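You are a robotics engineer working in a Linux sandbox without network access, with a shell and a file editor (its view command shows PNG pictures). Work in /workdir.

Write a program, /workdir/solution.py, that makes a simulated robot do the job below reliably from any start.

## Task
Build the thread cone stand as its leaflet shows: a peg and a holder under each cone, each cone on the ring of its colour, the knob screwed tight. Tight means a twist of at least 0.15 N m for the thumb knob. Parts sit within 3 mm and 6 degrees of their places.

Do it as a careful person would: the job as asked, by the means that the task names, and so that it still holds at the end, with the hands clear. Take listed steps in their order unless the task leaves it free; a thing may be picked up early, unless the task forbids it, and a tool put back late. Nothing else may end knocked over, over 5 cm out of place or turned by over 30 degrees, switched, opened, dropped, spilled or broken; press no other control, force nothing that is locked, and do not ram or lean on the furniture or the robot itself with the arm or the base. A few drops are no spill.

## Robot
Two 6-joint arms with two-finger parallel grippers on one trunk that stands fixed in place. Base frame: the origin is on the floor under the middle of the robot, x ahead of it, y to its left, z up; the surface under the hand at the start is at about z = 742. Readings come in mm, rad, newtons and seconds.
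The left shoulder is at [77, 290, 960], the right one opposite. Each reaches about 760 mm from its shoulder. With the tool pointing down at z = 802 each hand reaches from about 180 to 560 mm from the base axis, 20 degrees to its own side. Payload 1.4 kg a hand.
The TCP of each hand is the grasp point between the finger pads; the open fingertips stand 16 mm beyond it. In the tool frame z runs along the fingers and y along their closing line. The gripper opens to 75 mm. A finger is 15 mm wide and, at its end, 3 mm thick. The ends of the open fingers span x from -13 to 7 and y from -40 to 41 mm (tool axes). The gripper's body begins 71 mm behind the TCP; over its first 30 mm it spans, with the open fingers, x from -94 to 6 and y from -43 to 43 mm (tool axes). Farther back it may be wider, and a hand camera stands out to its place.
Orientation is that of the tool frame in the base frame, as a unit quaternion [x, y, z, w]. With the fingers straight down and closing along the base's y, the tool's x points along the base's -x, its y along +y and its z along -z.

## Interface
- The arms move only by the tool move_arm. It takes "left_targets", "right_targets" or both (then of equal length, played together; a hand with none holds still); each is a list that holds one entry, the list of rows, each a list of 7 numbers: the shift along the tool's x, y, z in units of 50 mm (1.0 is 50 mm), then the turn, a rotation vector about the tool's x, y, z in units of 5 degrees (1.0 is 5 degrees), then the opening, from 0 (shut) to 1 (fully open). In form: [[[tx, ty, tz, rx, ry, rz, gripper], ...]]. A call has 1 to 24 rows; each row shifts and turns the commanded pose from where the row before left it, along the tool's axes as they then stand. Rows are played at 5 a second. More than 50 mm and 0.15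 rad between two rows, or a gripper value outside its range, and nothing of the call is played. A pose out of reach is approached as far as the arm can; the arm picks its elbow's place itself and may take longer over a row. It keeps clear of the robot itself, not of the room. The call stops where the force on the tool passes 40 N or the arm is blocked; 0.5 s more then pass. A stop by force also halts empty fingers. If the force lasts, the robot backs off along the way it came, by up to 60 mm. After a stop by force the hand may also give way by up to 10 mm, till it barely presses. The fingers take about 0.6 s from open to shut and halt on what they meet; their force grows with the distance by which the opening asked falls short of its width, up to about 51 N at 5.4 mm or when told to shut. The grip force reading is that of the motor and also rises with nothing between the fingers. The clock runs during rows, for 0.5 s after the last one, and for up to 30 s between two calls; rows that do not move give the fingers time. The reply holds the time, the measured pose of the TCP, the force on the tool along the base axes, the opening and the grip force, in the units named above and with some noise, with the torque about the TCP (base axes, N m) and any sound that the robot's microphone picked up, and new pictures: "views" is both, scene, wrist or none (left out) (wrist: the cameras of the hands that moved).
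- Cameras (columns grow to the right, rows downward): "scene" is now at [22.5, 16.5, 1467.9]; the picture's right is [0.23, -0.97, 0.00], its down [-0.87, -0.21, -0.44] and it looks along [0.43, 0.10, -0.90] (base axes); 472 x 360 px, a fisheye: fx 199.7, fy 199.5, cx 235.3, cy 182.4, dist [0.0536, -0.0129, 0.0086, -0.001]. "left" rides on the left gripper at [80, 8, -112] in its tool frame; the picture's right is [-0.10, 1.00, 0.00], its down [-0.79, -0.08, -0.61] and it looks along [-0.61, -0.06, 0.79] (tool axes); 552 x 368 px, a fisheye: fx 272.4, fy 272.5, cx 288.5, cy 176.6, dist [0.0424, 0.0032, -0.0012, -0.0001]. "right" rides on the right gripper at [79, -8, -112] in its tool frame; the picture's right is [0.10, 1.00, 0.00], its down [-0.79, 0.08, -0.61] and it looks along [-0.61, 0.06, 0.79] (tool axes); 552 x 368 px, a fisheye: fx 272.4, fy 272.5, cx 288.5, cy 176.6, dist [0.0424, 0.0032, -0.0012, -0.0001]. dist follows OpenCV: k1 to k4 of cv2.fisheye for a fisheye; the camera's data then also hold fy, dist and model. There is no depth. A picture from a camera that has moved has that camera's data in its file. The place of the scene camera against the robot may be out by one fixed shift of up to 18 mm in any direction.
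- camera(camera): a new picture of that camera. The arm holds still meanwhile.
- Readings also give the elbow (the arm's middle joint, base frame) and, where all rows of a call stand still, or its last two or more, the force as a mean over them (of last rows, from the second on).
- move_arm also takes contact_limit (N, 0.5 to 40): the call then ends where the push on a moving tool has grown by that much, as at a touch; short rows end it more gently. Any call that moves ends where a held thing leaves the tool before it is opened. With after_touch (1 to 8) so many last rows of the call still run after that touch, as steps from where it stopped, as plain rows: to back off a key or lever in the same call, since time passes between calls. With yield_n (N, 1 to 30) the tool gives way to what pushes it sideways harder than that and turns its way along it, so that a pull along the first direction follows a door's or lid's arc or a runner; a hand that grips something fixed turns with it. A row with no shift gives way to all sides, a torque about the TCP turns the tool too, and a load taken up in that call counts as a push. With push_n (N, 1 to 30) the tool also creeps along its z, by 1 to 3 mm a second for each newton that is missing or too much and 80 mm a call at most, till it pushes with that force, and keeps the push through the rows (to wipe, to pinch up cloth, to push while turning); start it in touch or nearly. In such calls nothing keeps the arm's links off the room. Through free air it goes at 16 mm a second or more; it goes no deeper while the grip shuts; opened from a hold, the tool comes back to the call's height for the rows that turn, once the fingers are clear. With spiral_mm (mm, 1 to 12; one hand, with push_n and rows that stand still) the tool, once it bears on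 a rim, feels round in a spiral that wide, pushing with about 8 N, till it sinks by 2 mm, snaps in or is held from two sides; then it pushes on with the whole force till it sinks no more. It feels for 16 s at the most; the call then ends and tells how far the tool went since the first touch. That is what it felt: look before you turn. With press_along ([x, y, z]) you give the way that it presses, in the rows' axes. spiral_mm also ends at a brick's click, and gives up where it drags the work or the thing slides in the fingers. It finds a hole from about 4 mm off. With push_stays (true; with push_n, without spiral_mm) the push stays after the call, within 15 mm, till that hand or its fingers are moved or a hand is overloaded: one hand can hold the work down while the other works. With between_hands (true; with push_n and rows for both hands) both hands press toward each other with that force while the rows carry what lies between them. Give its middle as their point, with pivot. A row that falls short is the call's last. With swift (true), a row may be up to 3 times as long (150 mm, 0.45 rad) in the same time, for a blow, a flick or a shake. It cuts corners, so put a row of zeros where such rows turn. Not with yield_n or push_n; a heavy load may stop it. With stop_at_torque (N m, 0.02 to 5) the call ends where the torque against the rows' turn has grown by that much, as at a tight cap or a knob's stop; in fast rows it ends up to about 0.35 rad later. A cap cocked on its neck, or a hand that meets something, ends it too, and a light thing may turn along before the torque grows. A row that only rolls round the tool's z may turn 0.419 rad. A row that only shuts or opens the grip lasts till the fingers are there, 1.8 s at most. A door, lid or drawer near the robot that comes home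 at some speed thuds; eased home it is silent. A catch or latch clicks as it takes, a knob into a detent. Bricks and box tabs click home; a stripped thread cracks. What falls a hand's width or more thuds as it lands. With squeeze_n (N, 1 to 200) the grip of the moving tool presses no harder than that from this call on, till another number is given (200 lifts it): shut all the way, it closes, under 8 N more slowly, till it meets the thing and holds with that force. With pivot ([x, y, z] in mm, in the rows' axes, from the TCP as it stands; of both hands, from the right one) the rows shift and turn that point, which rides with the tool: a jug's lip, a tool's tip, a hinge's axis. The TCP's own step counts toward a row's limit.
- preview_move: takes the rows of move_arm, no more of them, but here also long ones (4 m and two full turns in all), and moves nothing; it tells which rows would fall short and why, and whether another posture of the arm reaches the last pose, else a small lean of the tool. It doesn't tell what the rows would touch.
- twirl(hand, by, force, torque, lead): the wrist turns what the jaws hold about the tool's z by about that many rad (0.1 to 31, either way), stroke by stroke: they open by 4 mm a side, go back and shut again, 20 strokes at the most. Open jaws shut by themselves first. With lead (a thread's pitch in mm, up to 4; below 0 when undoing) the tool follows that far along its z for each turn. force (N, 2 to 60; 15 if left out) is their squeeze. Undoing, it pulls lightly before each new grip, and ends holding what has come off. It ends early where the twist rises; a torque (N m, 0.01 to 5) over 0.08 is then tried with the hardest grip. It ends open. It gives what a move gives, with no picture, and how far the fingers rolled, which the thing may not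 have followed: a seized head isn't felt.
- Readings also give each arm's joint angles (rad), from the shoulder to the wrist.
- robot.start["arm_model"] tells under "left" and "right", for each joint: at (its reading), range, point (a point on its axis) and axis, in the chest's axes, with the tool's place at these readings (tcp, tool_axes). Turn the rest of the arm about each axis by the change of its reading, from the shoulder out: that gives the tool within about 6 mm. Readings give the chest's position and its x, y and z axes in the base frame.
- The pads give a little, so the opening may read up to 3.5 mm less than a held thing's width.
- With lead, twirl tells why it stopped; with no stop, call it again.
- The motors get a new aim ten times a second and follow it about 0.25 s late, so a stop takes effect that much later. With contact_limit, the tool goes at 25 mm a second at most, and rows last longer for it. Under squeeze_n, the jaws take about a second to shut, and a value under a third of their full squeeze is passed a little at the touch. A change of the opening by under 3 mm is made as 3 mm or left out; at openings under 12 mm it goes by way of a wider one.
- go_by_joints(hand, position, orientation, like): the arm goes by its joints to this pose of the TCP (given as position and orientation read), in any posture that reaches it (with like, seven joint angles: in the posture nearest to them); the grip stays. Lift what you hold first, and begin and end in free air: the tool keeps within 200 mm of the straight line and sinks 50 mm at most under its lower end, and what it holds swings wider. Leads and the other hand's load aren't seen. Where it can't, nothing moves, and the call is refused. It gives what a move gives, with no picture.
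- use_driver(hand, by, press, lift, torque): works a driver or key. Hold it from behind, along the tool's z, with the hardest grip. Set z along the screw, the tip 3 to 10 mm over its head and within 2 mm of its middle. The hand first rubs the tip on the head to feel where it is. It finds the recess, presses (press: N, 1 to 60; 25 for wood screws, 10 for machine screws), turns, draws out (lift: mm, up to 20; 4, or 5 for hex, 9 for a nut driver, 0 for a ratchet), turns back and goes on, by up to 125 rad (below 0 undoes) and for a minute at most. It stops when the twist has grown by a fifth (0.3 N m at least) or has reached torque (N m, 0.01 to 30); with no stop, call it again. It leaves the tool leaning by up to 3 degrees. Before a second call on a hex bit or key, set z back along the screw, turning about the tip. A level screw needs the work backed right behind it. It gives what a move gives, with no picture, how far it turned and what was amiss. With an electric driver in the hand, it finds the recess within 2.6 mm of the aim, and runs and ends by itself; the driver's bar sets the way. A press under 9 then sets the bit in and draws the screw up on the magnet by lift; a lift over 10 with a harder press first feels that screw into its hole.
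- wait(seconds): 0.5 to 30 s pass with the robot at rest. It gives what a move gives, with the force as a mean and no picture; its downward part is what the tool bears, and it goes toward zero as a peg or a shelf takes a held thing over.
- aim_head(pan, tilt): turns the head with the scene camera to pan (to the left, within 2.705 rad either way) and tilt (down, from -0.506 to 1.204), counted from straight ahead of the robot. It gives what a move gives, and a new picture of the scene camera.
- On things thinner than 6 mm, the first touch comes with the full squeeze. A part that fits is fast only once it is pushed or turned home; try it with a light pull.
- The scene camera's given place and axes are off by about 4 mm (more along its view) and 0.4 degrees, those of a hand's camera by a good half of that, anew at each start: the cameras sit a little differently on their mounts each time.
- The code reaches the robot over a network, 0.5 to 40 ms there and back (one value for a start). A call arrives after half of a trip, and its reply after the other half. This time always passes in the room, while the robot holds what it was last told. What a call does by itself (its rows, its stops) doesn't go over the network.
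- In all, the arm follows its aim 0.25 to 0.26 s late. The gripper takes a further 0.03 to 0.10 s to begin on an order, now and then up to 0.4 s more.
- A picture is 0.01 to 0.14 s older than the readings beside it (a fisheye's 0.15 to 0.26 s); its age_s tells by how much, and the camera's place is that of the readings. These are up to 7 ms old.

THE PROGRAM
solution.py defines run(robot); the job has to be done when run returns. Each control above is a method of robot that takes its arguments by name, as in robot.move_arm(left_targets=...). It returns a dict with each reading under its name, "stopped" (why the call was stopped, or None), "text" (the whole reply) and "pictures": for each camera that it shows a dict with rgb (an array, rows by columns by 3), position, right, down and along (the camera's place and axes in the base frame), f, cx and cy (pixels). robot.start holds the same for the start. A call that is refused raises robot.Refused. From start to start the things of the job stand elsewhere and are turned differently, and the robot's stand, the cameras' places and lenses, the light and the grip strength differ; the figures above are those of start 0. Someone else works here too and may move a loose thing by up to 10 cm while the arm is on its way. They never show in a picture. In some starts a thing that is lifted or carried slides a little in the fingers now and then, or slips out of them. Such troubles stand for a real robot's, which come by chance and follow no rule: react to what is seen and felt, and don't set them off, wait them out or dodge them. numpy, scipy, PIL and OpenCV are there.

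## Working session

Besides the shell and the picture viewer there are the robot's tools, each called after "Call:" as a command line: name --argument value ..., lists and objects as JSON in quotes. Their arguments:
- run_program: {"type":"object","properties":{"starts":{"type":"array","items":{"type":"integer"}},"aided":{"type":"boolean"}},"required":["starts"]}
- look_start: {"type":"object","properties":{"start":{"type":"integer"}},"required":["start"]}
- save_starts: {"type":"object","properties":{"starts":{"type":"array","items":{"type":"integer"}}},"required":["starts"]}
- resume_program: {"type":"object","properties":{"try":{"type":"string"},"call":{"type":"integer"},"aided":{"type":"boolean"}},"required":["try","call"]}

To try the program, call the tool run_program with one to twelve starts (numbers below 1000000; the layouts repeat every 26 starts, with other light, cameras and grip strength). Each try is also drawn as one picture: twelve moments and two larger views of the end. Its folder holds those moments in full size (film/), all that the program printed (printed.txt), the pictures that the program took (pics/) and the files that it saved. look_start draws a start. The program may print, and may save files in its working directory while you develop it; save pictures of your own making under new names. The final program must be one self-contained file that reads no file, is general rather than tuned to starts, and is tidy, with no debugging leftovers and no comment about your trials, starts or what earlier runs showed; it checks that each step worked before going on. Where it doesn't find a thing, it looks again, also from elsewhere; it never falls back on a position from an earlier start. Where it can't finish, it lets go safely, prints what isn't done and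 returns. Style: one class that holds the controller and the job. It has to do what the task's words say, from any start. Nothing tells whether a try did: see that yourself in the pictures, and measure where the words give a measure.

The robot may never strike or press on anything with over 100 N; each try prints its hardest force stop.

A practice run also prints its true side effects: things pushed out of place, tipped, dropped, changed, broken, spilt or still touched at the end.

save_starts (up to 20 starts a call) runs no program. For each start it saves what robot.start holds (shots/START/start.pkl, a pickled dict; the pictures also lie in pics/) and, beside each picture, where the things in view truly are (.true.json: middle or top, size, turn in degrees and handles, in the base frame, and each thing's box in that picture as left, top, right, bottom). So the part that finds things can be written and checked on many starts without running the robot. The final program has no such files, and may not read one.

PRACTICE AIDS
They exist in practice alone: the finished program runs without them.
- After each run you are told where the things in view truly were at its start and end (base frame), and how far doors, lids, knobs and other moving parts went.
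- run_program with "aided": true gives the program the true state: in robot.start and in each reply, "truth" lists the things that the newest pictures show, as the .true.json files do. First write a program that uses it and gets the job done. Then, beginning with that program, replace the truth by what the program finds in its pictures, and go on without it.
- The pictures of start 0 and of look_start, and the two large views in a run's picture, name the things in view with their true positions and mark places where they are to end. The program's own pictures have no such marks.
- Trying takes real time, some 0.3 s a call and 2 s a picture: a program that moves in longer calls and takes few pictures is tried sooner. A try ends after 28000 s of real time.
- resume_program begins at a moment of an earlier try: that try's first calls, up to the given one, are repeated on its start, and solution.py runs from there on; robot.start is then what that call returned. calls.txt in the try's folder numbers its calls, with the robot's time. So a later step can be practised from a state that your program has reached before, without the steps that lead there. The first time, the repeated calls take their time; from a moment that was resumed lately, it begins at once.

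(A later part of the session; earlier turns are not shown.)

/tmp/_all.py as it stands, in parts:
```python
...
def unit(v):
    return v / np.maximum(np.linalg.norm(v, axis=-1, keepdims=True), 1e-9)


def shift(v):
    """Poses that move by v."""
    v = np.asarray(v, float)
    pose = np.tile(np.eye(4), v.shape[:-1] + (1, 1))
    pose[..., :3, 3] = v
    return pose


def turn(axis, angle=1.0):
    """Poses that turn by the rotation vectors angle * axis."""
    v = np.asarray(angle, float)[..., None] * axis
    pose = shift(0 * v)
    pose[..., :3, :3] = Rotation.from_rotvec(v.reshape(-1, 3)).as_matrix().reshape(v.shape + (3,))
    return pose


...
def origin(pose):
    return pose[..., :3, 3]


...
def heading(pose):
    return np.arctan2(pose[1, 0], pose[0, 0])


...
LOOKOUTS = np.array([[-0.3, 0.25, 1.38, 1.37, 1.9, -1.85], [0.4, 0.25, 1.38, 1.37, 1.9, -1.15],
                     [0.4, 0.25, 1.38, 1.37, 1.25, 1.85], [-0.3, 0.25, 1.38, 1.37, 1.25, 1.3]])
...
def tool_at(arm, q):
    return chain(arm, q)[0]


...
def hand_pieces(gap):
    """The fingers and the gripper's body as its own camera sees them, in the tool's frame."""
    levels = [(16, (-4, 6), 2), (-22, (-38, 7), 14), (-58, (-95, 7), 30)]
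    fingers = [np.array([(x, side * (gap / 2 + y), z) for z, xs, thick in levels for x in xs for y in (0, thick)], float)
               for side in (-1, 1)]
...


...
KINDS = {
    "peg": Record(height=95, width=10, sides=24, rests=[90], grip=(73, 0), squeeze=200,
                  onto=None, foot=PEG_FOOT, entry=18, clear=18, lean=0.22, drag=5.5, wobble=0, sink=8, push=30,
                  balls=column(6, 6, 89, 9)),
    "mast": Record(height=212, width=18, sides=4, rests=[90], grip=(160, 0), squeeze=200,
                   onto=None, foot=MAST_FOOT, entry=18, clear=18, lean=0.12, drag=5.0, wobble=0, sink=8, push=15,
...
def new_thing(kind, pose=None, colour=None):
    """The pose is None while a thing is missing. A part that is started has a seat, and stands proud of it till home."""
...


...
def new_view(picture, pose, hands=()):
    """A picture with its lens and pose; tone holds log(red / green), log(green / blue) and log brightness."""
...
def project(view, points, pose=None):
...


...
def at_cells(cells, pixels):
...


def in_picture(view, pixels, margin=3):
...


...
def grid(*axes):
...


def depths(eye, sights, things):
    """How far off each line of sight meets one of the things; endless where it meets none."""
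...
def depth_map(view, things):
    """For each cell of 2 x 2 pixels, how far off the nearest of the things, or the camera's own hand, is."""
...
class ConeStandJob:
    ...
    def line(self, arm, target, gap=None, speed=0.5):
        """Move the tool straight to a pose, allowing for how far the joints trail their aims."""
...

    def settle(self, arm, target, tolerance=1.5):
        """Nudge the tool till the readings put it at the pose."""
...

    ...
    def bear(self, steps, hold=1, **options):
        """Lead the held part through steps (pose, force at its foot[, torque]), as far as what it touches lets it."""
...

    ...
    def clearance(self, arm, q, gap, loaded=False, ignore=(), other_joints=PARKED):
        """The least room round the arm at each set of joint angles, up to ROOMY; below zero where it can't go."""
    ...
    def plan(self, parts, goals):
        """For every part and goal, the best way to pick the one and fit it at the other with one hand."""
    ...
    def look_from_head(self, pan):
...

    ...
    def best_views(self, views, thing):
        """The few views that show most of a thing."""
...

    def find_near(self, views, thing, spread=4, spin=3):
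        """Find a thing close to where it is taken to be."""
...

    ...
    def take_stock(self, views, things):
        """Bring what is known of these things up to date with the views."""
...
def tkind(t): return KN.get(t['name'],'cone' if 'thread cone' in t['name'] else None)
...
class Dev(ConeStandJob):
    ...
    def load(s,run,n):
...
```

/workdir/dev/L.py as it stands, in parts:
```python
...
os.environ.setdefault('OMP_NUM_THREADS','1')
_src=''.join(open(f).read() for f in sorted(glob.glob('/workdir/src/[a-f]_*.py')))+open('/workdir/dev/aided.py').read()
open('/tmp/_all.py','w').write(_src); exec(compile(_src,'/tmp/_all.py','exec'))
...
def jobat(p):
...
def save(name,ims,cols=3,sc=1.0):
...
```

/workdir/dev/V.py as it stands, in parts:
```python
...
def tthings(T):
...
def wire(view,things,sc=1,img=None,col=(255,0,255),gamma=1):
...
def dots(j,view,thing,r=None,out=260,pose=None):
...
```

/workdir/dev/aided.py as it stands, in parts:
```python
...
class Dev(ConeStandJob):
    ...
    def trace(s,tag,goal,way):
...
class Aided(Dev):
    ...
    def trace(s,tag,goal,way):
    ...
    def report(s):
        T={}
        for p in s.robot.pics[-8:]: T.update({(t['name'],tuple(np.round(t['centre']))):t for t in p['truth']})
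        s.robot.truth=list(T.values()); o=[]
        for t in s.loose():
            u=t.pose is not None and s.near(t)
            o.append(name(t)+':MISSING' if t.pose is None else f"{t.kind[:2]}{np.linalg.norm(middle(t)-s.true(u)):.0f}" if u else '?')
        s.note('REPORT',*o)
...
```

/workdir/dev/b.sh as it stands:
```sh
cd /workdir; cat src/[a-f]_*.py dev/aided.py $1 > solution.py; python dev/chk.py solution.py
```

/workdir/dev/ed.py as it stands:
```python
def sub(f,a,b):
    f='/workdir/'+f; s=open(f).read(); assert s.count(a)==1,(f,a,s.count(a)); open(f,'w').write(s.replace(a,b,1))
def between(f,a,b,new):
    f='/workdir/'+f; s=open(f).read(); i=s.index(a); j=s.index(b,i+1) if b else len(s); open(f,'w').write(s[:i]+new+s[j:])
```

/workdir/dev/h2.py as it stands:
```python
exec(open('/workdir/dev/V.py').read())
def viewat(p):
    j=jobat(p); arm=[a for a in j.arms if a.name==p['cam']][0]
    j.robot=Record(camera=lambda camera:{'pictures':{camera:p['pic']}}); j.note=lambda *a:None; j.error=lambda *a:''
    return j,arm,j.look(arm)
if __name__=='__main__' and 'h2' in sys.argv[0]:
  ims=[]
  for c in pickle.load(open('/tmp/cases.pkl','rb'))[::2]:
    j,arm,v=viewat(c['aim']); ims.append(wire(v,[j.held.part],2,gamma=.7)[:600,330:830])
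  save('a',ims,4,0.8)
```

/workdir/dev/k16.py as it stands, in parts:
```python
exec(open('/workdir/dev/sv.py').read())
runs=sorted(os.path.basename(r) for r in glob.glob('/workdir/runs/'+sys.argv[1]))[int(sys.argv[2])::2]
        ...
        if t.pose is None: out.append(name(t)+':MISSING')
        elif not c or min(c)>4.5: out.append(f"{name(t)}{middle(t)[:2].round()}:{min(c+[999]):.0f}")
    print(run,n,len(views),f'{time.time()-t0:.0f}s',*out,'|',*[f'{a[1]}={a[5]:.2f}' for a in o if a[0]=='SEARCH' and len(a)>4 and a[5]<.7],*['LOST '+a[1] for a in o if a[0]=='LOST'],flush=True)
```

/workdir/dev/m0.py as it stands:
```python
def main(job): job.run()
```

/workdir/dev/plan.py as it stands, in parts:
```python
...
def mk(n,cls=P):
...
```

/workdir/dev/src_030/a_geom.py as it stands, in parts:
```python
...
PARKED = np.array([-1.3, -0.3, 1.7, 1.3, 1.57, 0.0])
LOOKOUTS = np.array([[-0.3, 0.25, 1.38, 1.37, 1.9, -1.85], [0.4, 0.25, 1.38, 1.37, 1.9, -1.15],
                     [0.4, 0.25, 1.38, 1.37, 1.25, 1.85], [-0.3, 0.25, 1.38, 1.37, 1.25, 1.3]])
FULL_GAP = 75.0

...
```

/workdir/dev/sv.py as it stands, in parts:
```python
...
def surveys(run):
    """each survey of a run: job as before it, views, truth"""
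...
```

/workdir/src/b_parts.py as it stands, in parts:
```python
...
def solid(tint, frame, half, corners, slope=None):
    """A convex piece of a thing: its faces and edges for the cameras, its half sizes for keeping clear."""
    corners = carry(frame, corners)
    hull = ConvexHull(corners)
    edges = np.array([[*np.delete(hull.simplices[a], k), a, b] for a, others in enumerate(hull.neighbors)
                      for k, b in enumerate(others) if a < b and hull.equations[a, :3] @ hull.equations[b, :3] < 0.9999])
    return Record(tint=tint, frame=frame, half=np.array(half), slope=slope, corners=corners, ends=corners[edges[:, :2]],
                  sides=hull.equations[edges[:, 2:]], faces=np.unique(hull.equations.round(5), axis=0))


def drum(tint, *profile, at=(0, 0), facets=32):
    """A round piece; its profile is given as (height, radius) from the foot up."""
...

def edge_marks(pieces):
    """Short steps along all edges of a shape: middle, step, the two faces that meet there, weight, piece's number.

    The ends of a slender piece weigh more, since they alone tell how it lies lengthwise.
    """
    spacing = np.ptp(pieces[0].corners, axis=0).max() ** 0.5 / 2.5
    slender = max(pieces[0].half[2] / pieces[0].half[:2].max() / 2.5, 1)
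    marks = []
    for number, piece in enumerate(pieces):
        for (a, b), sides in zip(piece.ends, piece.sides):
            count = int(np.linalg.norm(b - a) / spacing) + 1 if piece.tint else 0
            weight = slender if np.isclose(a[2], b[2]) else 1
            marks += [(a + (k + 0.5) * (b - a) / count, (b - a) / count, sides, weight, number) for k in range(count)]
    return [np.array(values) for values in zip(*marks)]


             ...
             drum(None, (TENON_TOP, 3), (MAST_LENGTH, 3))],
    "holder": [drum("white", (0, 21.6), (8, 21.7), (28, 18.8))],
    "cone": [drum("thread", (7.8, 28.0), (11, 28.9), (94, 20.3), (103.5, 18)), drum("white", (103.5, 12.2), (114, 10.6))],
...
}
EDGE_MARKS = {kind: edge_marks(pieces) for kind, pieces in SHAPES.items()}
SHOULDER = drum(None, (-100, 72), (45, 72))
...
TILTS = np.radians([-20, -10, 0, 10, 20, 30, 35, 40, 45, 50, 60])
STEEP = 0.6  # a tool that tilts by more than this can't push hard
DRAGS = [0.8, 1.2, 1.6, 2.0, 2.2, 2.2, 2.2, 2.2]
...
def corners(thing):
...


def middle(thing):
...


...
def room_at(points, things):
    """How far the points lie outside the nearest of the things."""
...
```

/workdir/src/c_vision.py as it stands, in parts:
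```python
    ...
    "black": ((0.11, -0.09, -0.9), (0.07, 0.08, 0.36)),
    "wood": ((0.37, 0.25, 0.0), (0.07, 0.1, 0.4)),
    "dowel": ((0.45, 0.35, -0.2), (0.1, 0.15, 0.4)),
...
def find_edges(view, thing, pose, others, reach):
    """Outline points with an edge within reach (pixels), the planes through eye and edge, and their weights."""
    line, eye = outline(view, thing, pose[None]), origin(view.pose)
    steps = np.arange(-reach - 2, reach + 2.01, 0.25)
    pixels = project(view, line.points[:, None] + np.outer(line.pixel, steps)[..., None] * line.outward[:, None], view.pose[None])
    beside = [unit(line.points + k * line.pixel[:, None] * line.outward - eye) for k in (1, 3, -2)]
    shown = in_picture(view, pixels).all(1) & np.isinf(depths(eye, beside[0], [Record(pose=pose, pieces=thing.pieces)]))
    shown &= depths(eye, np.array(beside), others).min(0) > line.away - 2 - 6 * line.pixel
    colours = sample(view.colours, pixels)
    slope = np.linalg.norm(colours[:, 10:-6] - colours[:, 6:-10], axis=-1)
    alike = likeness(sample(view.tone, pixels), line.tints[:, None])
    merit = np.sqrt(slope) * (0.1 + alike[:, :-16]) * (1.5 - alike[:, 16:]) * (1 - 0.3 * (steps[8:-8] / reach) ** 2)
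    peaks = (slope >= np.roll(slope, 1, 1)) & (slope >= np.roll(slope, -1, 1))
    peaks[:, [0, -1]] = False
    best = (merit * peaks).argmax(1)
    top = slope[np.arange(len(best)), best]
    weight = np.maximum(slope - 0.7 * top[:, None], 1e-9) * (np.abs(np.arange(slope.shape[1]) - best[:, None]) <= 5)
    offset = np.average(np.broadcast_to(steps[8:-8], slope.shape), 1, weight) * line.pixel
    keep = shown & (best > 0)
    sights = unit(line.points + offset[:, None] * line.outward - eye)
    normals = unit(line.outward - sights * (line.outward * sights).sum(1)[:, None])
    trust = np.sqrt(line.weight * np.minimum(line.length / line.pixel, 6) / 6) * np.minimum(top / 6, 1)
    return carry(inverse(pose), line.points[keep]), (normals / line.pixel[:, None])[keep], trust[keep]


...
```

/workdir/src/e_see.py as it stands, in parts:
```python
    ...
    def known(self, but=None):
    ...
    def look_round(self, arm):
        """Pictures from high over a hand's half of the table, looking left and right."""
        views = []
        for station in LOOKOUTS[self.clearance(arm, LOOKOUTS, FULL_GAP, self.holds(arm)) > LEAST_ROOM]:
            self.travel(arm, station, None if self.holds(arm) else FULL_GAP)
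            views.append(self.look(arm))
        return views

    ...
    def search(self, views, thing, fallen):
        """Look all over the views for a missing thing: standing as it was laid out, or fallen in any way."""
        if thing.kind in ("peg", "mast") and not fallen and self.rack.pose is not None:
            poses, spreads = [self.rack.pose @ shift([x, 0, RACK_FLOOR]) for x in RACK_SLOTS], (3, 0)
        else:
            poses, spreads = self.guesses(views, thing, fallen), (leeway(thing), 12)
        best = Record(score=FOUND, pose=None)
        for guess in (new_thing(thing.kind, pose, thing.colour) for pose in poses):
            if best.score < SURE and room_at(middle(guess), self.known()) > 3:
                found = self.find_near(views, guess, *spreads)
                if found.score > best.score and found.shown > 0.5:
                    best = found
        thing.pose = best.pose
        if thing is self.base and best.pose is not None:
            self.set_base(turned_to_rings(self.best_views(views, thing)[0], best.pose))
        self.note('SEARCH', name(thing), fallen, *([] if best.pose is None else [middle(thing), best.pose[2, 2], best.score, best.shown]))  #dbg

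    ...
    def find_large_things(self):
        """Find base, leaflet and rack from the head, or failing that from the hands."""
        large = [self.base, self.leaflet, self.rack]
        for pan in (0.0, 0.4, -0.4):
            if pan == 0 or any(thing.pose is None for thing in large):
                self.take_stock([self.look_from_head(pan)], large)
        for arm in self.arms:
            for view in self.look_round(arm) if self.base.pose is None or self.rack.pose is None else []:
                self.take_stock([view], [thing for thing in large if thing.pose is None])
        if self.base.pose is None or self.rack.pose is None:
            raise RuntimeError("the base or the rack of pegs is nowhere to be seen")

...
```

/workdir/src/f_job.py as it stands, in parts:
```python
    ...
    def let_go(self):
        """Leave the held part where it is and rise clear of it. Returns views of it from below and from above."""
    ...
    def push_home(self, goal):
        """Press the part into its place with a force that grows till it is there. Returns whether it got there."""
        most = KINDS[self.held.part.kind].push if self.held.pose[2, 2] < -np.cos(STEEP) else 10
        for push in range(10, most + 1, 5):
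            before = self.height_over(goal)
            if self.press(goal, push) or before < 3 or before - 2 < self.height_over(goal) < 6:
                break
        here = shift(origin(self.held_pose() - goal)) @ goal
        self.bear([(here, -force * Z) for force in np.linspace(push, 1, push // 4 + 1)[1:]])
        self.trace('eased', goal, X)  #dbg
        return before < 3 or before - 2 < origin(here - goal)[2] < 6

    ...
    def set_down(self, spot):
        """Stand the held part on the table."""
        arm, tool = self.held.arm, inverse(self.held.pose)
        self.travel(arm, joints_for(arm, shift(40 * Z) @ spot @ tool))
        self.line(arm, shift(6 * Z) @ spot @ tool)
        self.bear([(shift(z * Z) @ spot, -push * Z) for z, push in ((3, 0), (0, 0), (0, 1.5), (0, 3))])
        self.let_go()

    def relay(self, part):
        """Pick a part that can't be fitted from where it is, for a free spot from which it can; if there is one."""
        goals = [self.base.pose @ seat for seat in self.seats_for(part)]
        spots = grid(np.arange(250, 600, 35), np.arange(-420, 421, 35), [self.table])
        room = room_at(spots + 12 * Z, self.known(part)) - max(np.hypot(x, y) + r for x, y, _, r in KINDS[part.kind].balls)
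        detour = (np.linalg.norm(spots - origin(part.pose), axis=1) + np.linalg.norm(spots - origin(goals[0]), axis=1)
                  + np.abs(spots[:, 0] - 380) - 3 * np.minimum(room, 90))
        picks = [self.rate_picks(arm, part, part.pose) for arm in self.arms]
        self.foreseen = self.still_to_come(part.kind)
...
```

View /workdir/v/a.png

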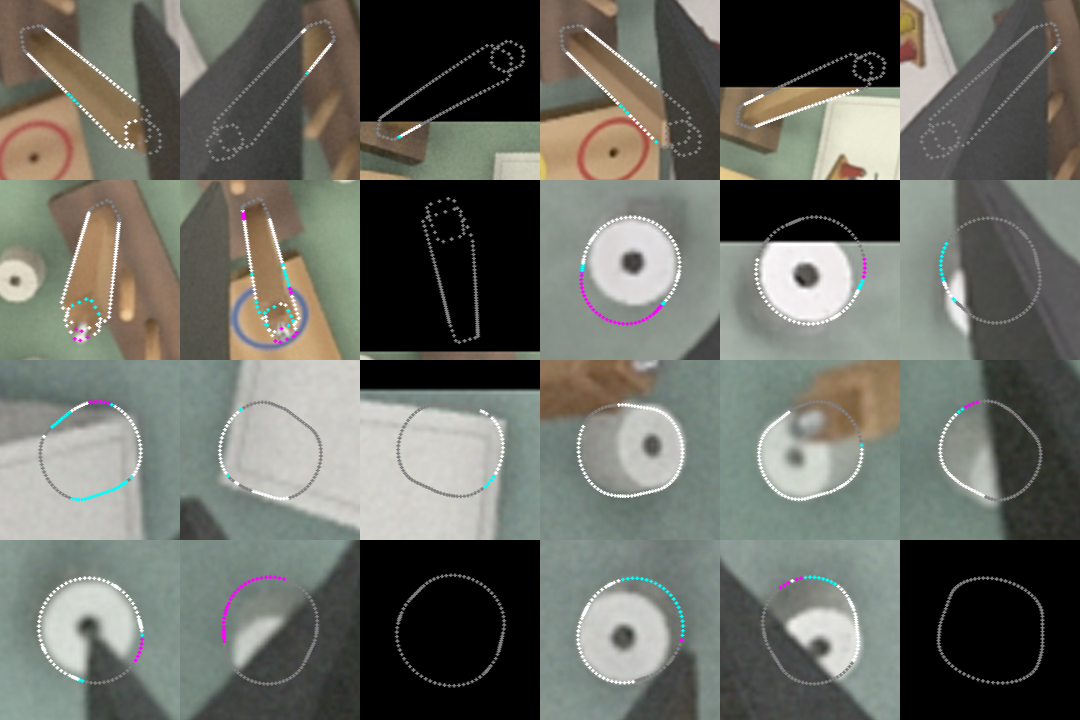

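```bash
cd /workdir; cat > dev/k17.py <<'EOF'
exec(open('/workdir/dev/plan.py').read())
np.set_printoptions(precision=2)
j=mk(0); arm=j.arms[1]; j.things=[j.trunk]; j.table=742
A=np.array([t['centre'][:2] for n in range(26) for t in laythings(n) if tkind(t) in KINDS]); print(np.percentile(A,[0,2,98,100],0).T)
L=np.array([t['centre'][:2] for n in range(26) for t in laythings(n) if tkind(t)=='leaflet']); print(L.min(0),L.max(0))
spots=grid(np.arange(190,700,30),np.arange(-555,556,30),[756])
v=new_view(j.robot.start['pictures']['right'],arm.mount); hand=depth_map(v,[Record(kind='hand',pose=np.eye(4),pieces=hand_pieces(75))])
ring=25*turn(Z,np.arange(6)*np.pi/3)[:,:3,0]; pts=(spots[:,None]+ring).reshape(-1,3)
def cover(q):
    C=tool_at(arm,q)@arm.mount; u=project(v,pts,C); d=pts-origin(C); r=np.linalg.norm(d,axis=1)
    ok=in_picture(v,u)&np.isinf(at_cells(hand,u))&np.isinf(depths(origin(C),unit(d),[j.trunk]))
    c=(ok*np.minimum(520/r,1)**3).reshape(-1,6).min(1).reshape(17,-1); return c+c[:,::-1]
def show(Q):
    c=sum(cover(q) for q in Q); print('\n'.join(''.join(str(int(min(x+.3,9))) for x in r[:19]) for r in c[::-1])); print(origin(tool_at(arm,Q)).round().tolist())
show(LOOKOUTS)
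rng=np.random.default_rng(0); Q=rng.uniform([-.7,0,1.1,1.1,1.0,-1.85],[.8,.5,1.7,1.37,2.14,1.85],(6000,6)); T=tool_at(arm,Q)
j.foreseen=[new_thing('clutter',shift((742+130)*Z))]
Q=Q[(j.clearance(arm,Q,75)>=25)&(T[:,0,3]<450)]; print(len(Q))
C=np.array([cover(q).ravel() for q in Q]); W=np.where((spots[:,0]>240)&(spots[:,0]<660)&(np.abs(spots[:,1])<480),1,.4)
cost=lambda c:(np.exp(-1.5*c)*W).sum(-1)
print('now',cost(sum(cover(q).ravel() for q in LOOKOUTS)))
for N in (4,5):
  best=None
  for rep in range(12):
    S=list(rng.integers(0,len(Q),N))
    for it in range(4):
        for k in range(N): S[k]=cost(C[S].sum(0)-C[S[k]]+C).argmin()
    if best is None or cost(C[S].sum(0))<cost(C[best].sum(0)): best=list(S)
  print(N,cost(C[best].sum(0))); print(Q[best])
show(Q[best])
EOF
python dev/k17.py
```

```text
[[ 189.    228.04  660.48  712.  ]
 [-543.   -463.72  465.24  576.  ]]Traceback (most recent call last):
  File "/workdir/dev/k17.py", line 5, in <module>
    L=np.array([t['centre'][:2] for n in range(26) for t in laythings(n) if tkind(t)=='leaflet']); print(L.min(0),L.max(0))
                                                                                                         ~~~~~^^^
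    return umr_minimum(a, axis, None, out, keepdims, initial, where)
ValueError: zero-size array to reduction operation minimum which has no identity
```

```bash
cd /workdir; sed -i '/^L=np.array/d' dev/k17.py; python dev/k17.py
```

```text
[[ 189.    228.04  660.48  712.  ]
 [-543.   -463.72  465.24  576.  ]]
1111113222222211122
1111110222222112222
2211101222221111222
2222111222222011223
2221111222222122243
2221111222322112234
2221111223333223334
2222222334333223334
2222222334332222334
1111112334332222333
1111112334331111222
1111113334331111222
1111113333221000122
1110012222221100122
1110112222222101122
1111122222222121122
1112222222222222122
[[392.0, -501.0, 1047.0], [415.0, -250.0, 1042.0], [371.0, -68.0, 1047.0], [424.0, -316.0, 1043.0]]
0
now 72.8962807133386Traceback (most recent call last):
  File "/workdir/dev/k17.py", line 24, in <module>
    S=list(rng.integers(0,len(Q),N))
           ~~~~~~~~~~~~^^^^^^^^^^^^
  File "numpy/random/_generator.pyx", line 677, in numpy.random._generator.Generator.integers
  File "numpy/random/_bounded_integers.pyx", line 1334, in numpy.random._bounded_integers._rand_int64
ValueError: high <= 0
```

```bash
cd /workdir; sed -i "s/shift((742+130)\*Z))\]/shift(742*Z))]/; s/(T\[:,0,3\]<450)/(T[:,0,3]<450)\&(T[:,2,3]>1030)/" dev/k17.py; python dev/k17.py | tail -n +21
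```

```text
2315
now 72.8962807133386
4 7.794981981206075
[[ 0.69  0.23  1.37  1.3   1.13  0.89]
 [ 0.54  0.09  1.43  1.25  1.44  0.3 ]
 [ 0.66  0.35  1.22  1.36  1.39  1.2 ]
 [-0.23  0.19  1.24  1.33  1.69 -1.68]]
5 2.82902289695738
[[ 0.19  0.16  1.39  1.34  1.33 -0.07]
 [ 0.35  0.28  1.38  1.36  1.93 -1.81]
 [ 0.57  0.03  1.61  1.32  1.22  0.98]
 [-0.23  0.19  1.24  1.33  1.69 -1.68]
 [ 0.69  0.23  1.37  1.3   1.13  0.89]]
2222222223322233334
2232233344432234344
2333333344433333444
3333333444544334333
2334334444544333444
2234444455554344444
2233554455544344444
2223555555545445554
2224344334554446554
2233443333444545664
3333444334444455644
3334444434544455545
2334444444445664554
2334444445444665444
2222344434544554444
2222344433433334444
2222223322333333334
[[369.0, -204.0, 1044.0], [449.0, -263.0, 1040.0], [257.0, -66.0, 1048.0], [430.0, -452.0, 1095.0], [263.0, 1.0, 1058.0]]
```

```bash
cd /workdir; python - <<'EOF'
import sys; sys.path.insert(0,'dev')
from ed import *
E='src/e_see.py'; F='src/f_job.py'; B='src/b_parts.py'
between('src/a_geom.py','LOOKOUTS =','FULL_GAP =','''LOOKOUTS = np.array([[-0.25, 0.2, 1.25, 1.33, 1.7, -1.7], [0.35, 0.27, 1.37, 1.35, 1.95, -1.75], [0.2, 0.15, 1.4, 1.35, 1.35, -0.05],
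                     [0.55, 0.05, 1.57, 1.33, 1.2, 1.0], [0.7, 0.23, 1.37, 1.3, 1.15, 0.9]])
''')
between(B,'def edge_marks','    marks = []','''def bore(height, radius):
    """The mouth of a hole: a dark spot that shows only from above."""
    piece = drum("black", (height - 0.1, radius), (height, radius), facets=16)
    rim = (piece.sides[..., 2] > 0.9).any(1)
    piece.ends, piece.sides = piece.ends[rim], piece.sides[rim]
    piece.sides[piece.sides[..., 2] < 0.9] *= [100, 100, 0, 1e6]
    piece.half[2] = radius
    piece.frame = shift((height - radius) * Z)
    return piece


def edge_marks(pieces, end_weight):
    """Short steps along all edges of a shape: middle, step, the two faces that meet there, weight, piece's number."""
    spacing = np.ptp(pieces[0].corners, axis=0).max() ** 0.5 / 2.5
''')
sub(B,'weight = slender if','weight = end_weight if')
sub(B,'EDGE_MARKS = {kind: edge_marks(pieces) for','''# A peg's short ends weigh more than its sides, since they alone tell how it lies lengthwise.
EDGE_MARKS = {kind: edge_marks(pieces, 4 if kind == "peg" else 1) for''')
sub(B,'(8, 21.7), (28, 18.8))],','(8, 21.7), (28, 18.8)), bore(28, 5.6)],')
sub(B,'STEEP = 0.6 ','STEEP = 0.65 ')
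sub(E,'''        views = []
        for station in LOOKOUTS[self.clearance(arm, LOOKOUTS, FULL_GAP''','''        views, stations = [], LOOKOUTS + self.random.uniform(-0.1, 0.1, LOOKOUTS.shape) * [1, 0, 0, 0, 1, 1]
        for station in stations[self.clearance(arm, stations, FULL_GAP''')
sub(E,'''over a hand's half of the table, looking left and right."""''','''over a hand's half of the table, each time from slightly other places."""''')
sub(E,'''                if found.score > best.score and found.shown > 0.5:
''','''                guess.pose = found.pose
                stands_free = room_at(middle(guess), self.known()) > np.ptp(corners(thing), axis=0).min() / 2 - 2
                if found.score > best.score and found.shown > 0.5 and (stands_free or thing.kind not in KINDS):
''')
between(F,'        self.line(arm, shift(6 * Z) @ spot @ tool)','    def relay','''        self.line(arm, shift(6 * Z) @ spot @ tool)
        self.settle(arm, shift(5 * Z) @ spot @ tool, 3)
        self.bear([(shift(z * Z) @ spot, -push * Z) for z, push in ((2, 0), (0, 0), (0, 1.5), (0, 3), (0, 5))])
        self.trace('set down', spot, X)  #dbg
        part = self.held.part
        self.let_go()
        part.pose = shift(origin(part.pose - spot) * [1, 1, 0]) @ spot

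''')
sub(F,'return before < 3 or before - 2 < origin(here - goal)[2] < 6','return before < 3 or before - 2 < origin(here - goal)[2] < 6 or origin(here - goal)[2] < 0.5')
sub('dev/sv.py',"[-8:]","[-8 if run<'032' else -10:]")
sub('dev/aided.py',"pics[-8:]","pics[-10:]")
EOF
python dev/k16.py '0[23][167]_start[3-9]*' 0 > /tmp/o1 2>&1 & python dev/k16.py '0[23][167]_start[3-9]*' 1 > /tmp/o2 2>&1; wait; cat /tmp/o1 /tmp/o2; sh dev/c.sh 031_start79 101 162 100 1
```

```text
026_start30 53 8 16s green cone[ 389. -385.]:5 |
026_start32 53 8 14s |
026_start36 53 8 17s |
027_start54 53 8 14s |
027_start54 410 4 3s blue cone[ 462. -353.]:7 green cone[ 321. -138.]:7 red cone[ 574. -344.]:7 yellow cone[ 521. -203.]:8 cross[ 334. -357.]:7 knob[414. 374.]:13 |
027_start59 54 8 15s green cone[ 346. -362.]:5 yellow cone[ 551. -357.]:6 | mast=0.70
027_start59 76 8 5s |
027_start61 55 8 36s | cross=0.59
027_start61 529 8 2s |
027_start67 53 8 20s | holder=0.64 holder=0.64
027_start67 442 8 6s knob[335. 363.]:6 | yellow cone=0.64
031_start80 53 8 20s mast:MISSING | holder=0.59
031_start80 154 8 6s | mast=0.56 LOST rack LOST peg
026_start31 53 8 14s |
026_start34 53 8 14s blue cone[ 654. -367.]:6 red cone[ 535. -470.]:7 |
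027_start53 53 8 18s holder[611.  85.]:30 knob[498. 327.]:5 |
027_start53 164 8 7s blue cone[ 384. -499.]:5 peg[528. -36.]:21 knob[498. 327.]:7 | peg=0.68
027_start57 54 8 15s |
027_start60 53 8 14s red cone[ 544. -462.]:5 |
027_start64 53 8 21s | green cone=0.69 yellow cone=0.69 holder=0.59
027_start64 426 8 12s holder:MISSING |
031_start79 54 8 18s holder[295. 118.]:5 | holder=0.68 holder=0.61
031_start79 563 8 4s |

101 base 0.17 0.16 [1 -1.3 0.2] [-0 -0 -0.1]; VERIFY peg 0.00 [0.1 -0.3 0.6] 0.97 0.77 true [-0.1 0.1 0.5] tilt 0 base [493 -108 750] 1;
101 ===== peg right 60.00 38.89 [521.4 198.2 748] yellow; inspect [-1.6 0.2 -2.5] 0.87 0.52 err [-5.5 -0.8 -3.2] tilt 0/0; gripped [0 -0.4 -0.1] 8.80 49.70; SLID 0.70 0.88 0.13; hold [0.7 0.3 0.8] [0.2 -4.2 0] 0.88 0.75 err [-4.8 -2.4 -3.5] tilt 0.6/1 -> [-3.4 -0.2 -2.7] tilt; bring peg 32.59 [1 0.3 -0]; hold [0.1 0.1 0] [0.1 -0 -0] 0.92 0.75 err [0.7 0.8 -2.2] tilt 0.2/4 -> [0.8 0.9 -2.2] tilt 0.2/4 ;
110 base 0.33 0.32 [-0.3 0 -0.4] [-0 0 0.3]; hover [-5.7 -0 4.1] rot [-3.3 12.1 -0]; touch [-7.6 0.8 -1] rot [-3.2 12.6 0.2] F [-0.1 -0.3 2.9]; drag 0.8 [-1.2 -0.2 -0.3] rot [-3.3 12.1 0]; drag 1.2 [2.9 1.2 -1.7] rot [-3 11.7 0.1]; drag 1.6 [4.2 -0.8 -1.5] rot [-3.2 11.4 -0.2]; drag 2 [4 1.1 -1.7] rot [-3 11.6 0.1]; drag 2.2 [4 -1 -1.9] rot [-3.2 11.5 0]; upright [4.8 1.3 -3.5] rot [0.6 -0.8 0.2]; push 6 [4.4 3.8 14.5] rot [0.8 -0.6 0.2] F [2.8 1.1 3.5]; push 9 [4 4.5 13.8] rot [0.9 -0.9 0.3] F [3.5 1 6]; pull [3.7 2.1 14] rot [0.4 -0.7 0.1] F [5.5 1.5 -5.9]; push 10 [3.7 3.8 13.1] rot [0.8 -0.6 0.3] F [3.3 0.7 6]; eased [3.4 1.6 12.8] rot [0.3 -0.1 0.1] F [-1.4 -1.7 2.5];
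135 base 0.14 0.11 [-0.1 -0.9 0] [-0 -0 -0]; VERIFY peg 12.80 [0.5 -0.2 12.3] 0.98 0.82 true [3 1 13.5] tilt 4 base [493 -108 750] 0; VERIFY peg 12.80 [0.4 -0.2 12.3] 0.98 0.82 true [3 1 13.5] tilt 4 base [493 -108 750] 0;
135 ===== FINISH peg right 20.00 31.48;
137 base 0.51 0.48 [-0.6 2.5 1.1] [0 -0.1 -0]; VERIFY peg 12.27 [0.5 -0.1 14.6] 0.90 1.00 true [3 1 13.5] tilt 4 base [493 -108 750] 0; VERIFY peg 12.27 [0.1 -0.2 15.8] 0.90 1.00 true [3 1 13.5] tilt 4 base [493 -108 750] 0; gripped [0 -0.3 0.1] 8.80 49.50; push 10 [2.5 1.1 13.1] rot [-0 -0.7 0] F [-1.7 0 7.2]; push 15 [2.4 2 9.8] rot [-0 -0.7 0.2] F [0.5 0.4 13.6]; push 20 [1.6 2.3 9.1] rot [0.1 -0.5 0.1] F [0.3 -0.6 19]; push 25 [-1.1 1.9 5.8] rot [-0.2 -0.2 0.2] F [-3.3 -1.1 22.1]; push 30 [-3.3 2.6 -0.5] rot [-0 0.3 0.4] F [0.1 0 27.7]; eased [0.9 0.4 5.1] rot [-0.2 -1.1 -0.4] F [-2.3 -2.9 0.3];
151 base 0.55 0.52 [0.9 -1.7 1] [0.1 -0.1 -0.3]; VERIFY peg 5.07 [0.2 -0.4 1.4] 0.95 0.78 true [2 1 2.5] tilt 2 base [493 -108 750] 0; VERIFY peg 5.07 [0.6 -0.3 15.7] 0.79 1.00 true [2 1 2.5] tilt 2 base [493 -108 750] 0;
151 ===== FINISH peg right 20.00 31.47;
153 base 0.53 0.50 [-0.6 0.2 0.5] [-0 0 0.1]; VERIFY peg 1.35 [0.1 -0.2 2.4] 0.87 0.76 true [2 1 2.5] tilt 2 base [493 -108 750] 0; gripped [1.2 -0.1 1.3] 8.80 50.00; push 10 [1.7 1.7 0.4] rot [0.4 -0.2 0.1] F [0.1 -0.1 9.3]; eased [0.5 0.3 0.2] rot [0 0.4 0.1] F [-5 -2 1.7];
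```

```bash
cd /workdir; rm -f v/a.png; cat > /tmp/t.py <<'EOF'
exec(open('/workdir/dev/sv.py').read())
ims=[]
for run in ('027_start53','027_start64','027_start67'):
  n,j,views,T=next(surveys(run)); j.things=[j.trunk]+T
  for t in [t for t in T if t.kind=='holder']:
    f=j.find_near(views,t,4,3); print(run,origin(t.pose)[:2],origin(f.pose-t.pose)[:2],round(f.score,2),round(f.shown,2)); t.pose=f.pose
    ims+=[dots(j,v,t,out=150) for v in j.best_views(views,t)[:2]]
save('a',ims,8)
EOF
python /tmp/t.py
```

```text
027_start53 [302.7 118.5] [1.3 1.4] 0.74 0.9
027_start53 [278.2 -39.9] [0.6 2.2] 0.84 1.0
027_start53 [ 280.3 -113.9] [1.  2.6] 0.83 1.0
027_start53 [625.2  90.4] [2.7 0.2] 0.88 1.0
027_start64 [305.  144.6] [ 0.5 -1.3] 0.6 0.71
027_start64 [382.5 236.1] [-0.2 -0.8] 0.94 1.0
027_start64 [273.1 472.5] [-0.3  1.7] 0.8 1.0
027_start64 [504.6 564.8] [1.6 1.6] 0.98 1.0
027_start67 [332.2 246.6] [-1.1 -0.9] 0.75 1.0
027_start67 [336.6 172.6] [ 0.3 -2.2] 0.64 0.79
027_start67 [687.8 310.5] [0.7 1. ] 0.98 1.0
027_start67 [289.1 465. ] [-0.8  1.6] 0.63 0.75
```

View /workdir/v/a.png

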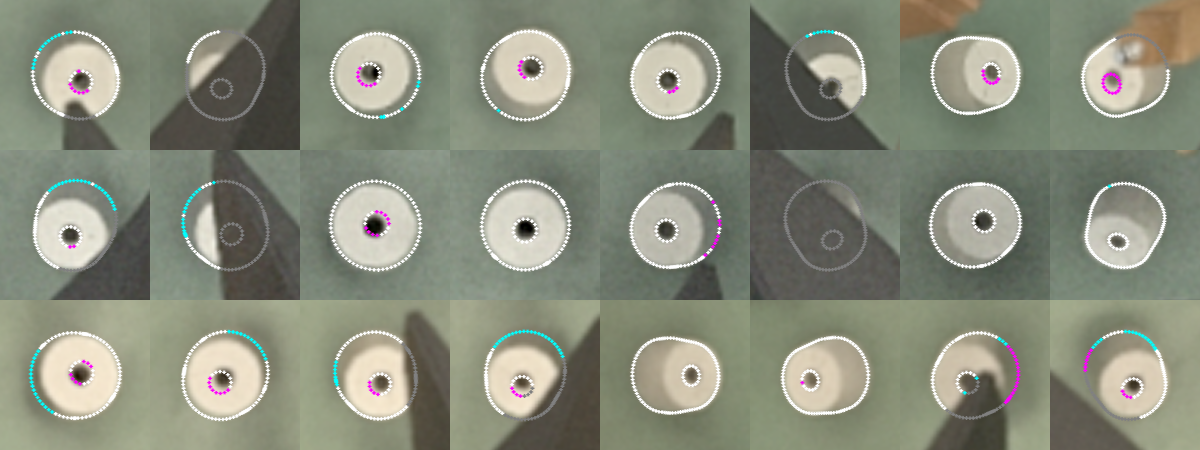

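```bash
cd /workdir; rm -f v/a.png; python - <<'EOF'
import sys; sys.path.insert(0,'dev')
from ed import *
E='src/e_see.py'; F='src/f_job.py'; B='src/b_parts.py'; C='src/c_vision.py'
between(B,'def bore','def edge_marks','''def disc(tint, height, radius):
    """A round face or the mouth of a hole, which shows only from above."""
    piece = drum(tint, (height - 10, radius), (height, radius))
    rim = (piece.sides[..., 2] > 0.9).any(1)
    piece.ends, piece.sides, piece.flat = piece.ends[rim], piece.sides[rim], True
    piece.sides[piece.sides[..., 2] < 0.9] *= [100, 100, 0, 1e6]
    return piece


''')
sub(B,'bore(28, 5.6)','disc("white", 28, 18.5), disc("shadow", 28, 5.6)')
sub(B,'axis=0))\n\n\ndef drum','axis=0), flat=False)\n\n\ndef drum')
sub(C,'''    "wood": (''','''    "shadow": ((0.17, -0.02, -0.6), (0.1, 0.12, 0.5)),
    "wood": (''')
sub(C,'''    shown = in_picture(view, pixels).all(1) & np.isinf(depths(eye, beside[0], [Record(pose=pose, pieces=thing.pieces)]))
''','''    shown = np.array([piece.flat for piece in thing.pieces])[line.piece]
    shown |= np.isinf(depths(eye, beside[0], [Record(pose=pose, pieces=thing.pieces)]))
    shown &= in_picture(view, pixels).all(1)
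''')
EOF
cat > /tmp/t.py <<'EOF'
exec(open('/workdir/dev/sv.py').read())
ims=[]
for run in sorted(os.path.basename(r) for r in glob.glob('/workdir/runs/0[23][167]_start[5-9]*')):
  n,j,views,T=next(surveys(run)); 
  f=j.find_near(views,j.leaflet,15,3); L=new_thing('leaflet',f.pose)
  print(run[-2:],origin(j.leaflet.pose)[:2].round(),round(np.degrees(heading(j.leaflet.pose))),origin(f.pose-j.leaflet.pose)[:2].round(),round(np.degrees(heading(f.pose))),round(f.score,2),round(f.shown,2),[round(min(room_at(middle(t),[l]) for t in T if t.kind in KINDS)) for l in (j.leaflet,L)])
  if run[-2:] in ('53','79','64'): ims+=[wire(v,[L],img=wire(v,[j.leaflet]),col=(255,255,0)) for v in j.best_views(views,j.leaflet)[:2]]
save('a',ims,2,.8)
EOF
python /tmp/t.py
```

```text
53 [ 771. -184.] -2 [11.  3.] -2 0.8 0.73 [84, 89]
54 [739.  -8.] 1 [13. -4.] 0 0.61 0.73 [74, 73]
57 [ 757. -229.] -21 [17. -2.] -22 0.72 0.71 [84, 98]
59 [724.  96.] 16 [ 1. -1.] 16 0.74 0.8 [74, 75]
60 [ 762. -104.] -5 [9. 1.] -4 0.74 0.73 [55, 58]
61 [ 815. -135.] -13 [2. 3.] -13 0.87 0.8 [105, 107]
64 [819. 133.] 12 [-8. -0.] 11 0.91 0.56 [119, 112]
67 [804.  49.] 5 [ 5. -2.] 4 0.7 0.69 [61, 63]
79 [ 767. -192.] -2 [ 3. -0.] -3 0.77 0.54 [86, 89]
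80 [730.   8.] 2 [10.  2.] 2 0.63 0.69 [75, 72]
```

View /workdir/v/a.png

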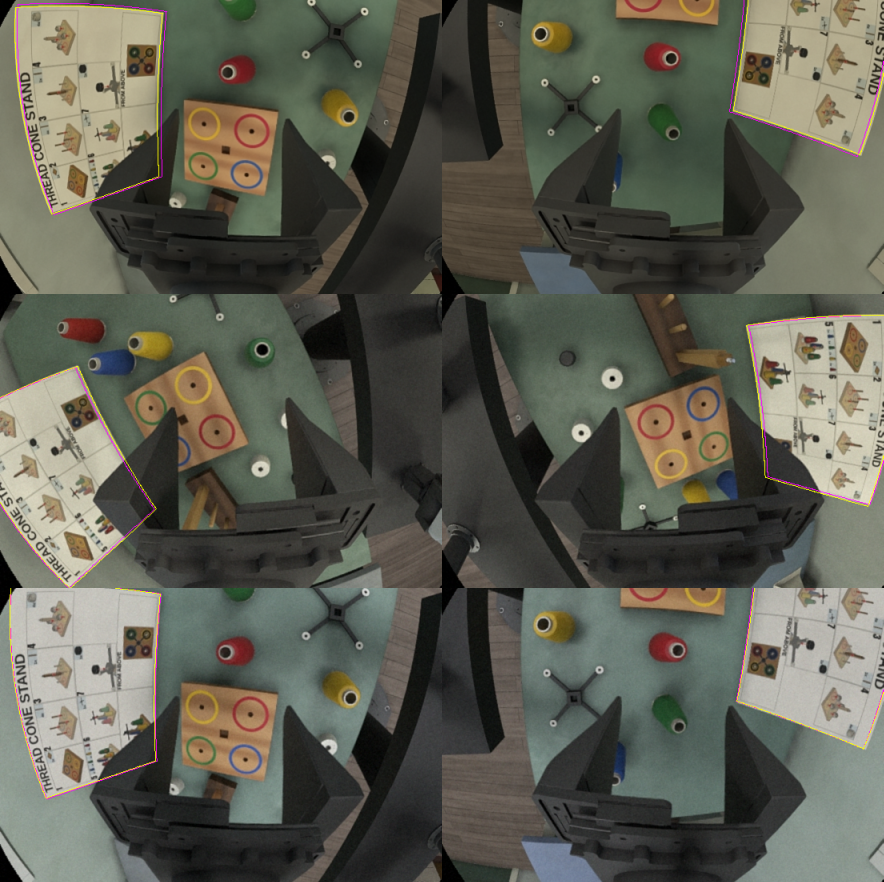

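```bash
cd /workdir; sed -i 's/min(c)>4.5/min(c)>7.5/; s/    print(run,n,len/    if out or any(a[0]=="SEARCH" and len(a)>4 and a[5]<.7 for a in o): print(run,n,len/' dev/k16.py; python dev/k16.py '0[23][167]_start[3-9]*' 0 > /tmp/o1 2>&1 & python dev/k16.py '0[23][167]_start[3-9]*' 1 > /tmp/o2 2>&1; wait; cat /tmp/o1 /tmp/o2; python dev/k11.py holder 3
```

```text
027_start54 410 4 3s yellow cone[ 521. -203.]:8 knob[414. 374.]:13 |
027_start59 54 8 17s | mast=0.70
027_start61 55 8 39s | cross=0.59
027_start67 442 8 6s | yellow cone=0.64
031_start80 53 8 23s mast:MISSING |
031_start80 154 8 6s | mast=0.56 LOST rack LOST peg
027_start53 164 8 7s peg[528. -36.]:21 | peg=0.68
027_start64 53 8 24s | green cone=0.69 yellow cone=0.69
027_start64 426 8 16s holder:MISSING |
031_start79 54 8 18s | holder=0.69
holder 9 0.18s 
 med [0.5 1.1 0.4 1.  0.9 1.5 0.4 0.5 0.5 1. ] 
 p85 [0.6 1.5 3.5 1.1 1.2 2.  2.8 2.4 1.2 2.2] 
 max [0.7 1.6 4.  1.2 1.5 2.5 3.4 3.4 3.3 4.6]
```

```bash
cd /workdir; cat > dev/k18.py <<'EOF'
exec(open('/workdir/dev/sv.py').read())
for run in sorted(os.path.basename(r) for r in glob.glob('/workdir/runs/'+sys.argv[1])):
    p=[p for p in pickle.load(open(f'/workdir/runs/{run}/pics0.pkl','rb')) if p['cam']=='scene'][0]; j=jobat(p); o=[]; j.note=lambda *a:o.append(a)
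    j.robot=Record(aim_head=lambda **k:{'pictures':{'scene':p['pic']}}); j.take_stock([j.look_from_head(0)],[j.base,j.leaflet,j.rack])
    T={t.kind:t for t in tthings(p['truth'])}
    print(run[-3:],*[f'{a[5]:.2f}' if len(a)>4 else 'NONE' for a in o],*[round(np.linalg.norm(origin(t.pose-T[t.kind].pose)[:2])) for t in (j.base,j.rack) if t.pose is not None and t.kind in T],end='; ')
EOF
python dev/k18.py '0[23][1678]_start[3-9]*'; sh dev/b.sh dev/m0.py
```

```text
t30 0.94 0.83 0.91 16; t31 0.95 0.61 0.58 18; t32 0.95 0.68 0.84 7; t34 0.94 0.75 0.90 10; t36 0.86 0.92 0.87 17; t53 0.92 0.79 0.91 10; t54 0.85 0.60 0.90 17; t57 0.92 0.58 0.89 6; t59 0.92 0.79 0.89 17; t60 0.87 0.71 0.90 13; t61 0.89 0.73 0.85 13; t64 0.88 0.65 0.92 18; t67 0.92 0.67 0.82 18; t53 0.91 0.79 0.90 10; t54 0.87 0.65 0.90 14; t55 0.93 0.85 0.90 15; t56 0.93 0.92 0.88 15; t57 0.93 0.58 0.89 6; t60 0.92 0.73 0.90 13; t64 0.89 0.68 0.92 18; t67 0.92 0.67 0.82 18; t79 0.95 0.76 NONE 4; t80 0.92 0.56 0.92 11; unused edge_marks
unused time
```

```bash
cd /workdir; python - <<'EOF'
import sys; sys.path.insert(0,'dev')
from ed import *
sub('src/e_see.py','self.look_round(arm) if self.base.pose is None or self.rack.pose is None else []','self.look_round(arm) if any(thing.pose is None for thing in large) else []')
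EOF
sh dev/b.sh dev/m0.py; rm -rf runs/00[4-9]_* runs/01[0-9]_* runs/02[0-2]_*; df -h /workdir | tail -1
```

```text
unused edge_marks
unused time
/dev/vda        252G  6.9G   75G   9% /
```

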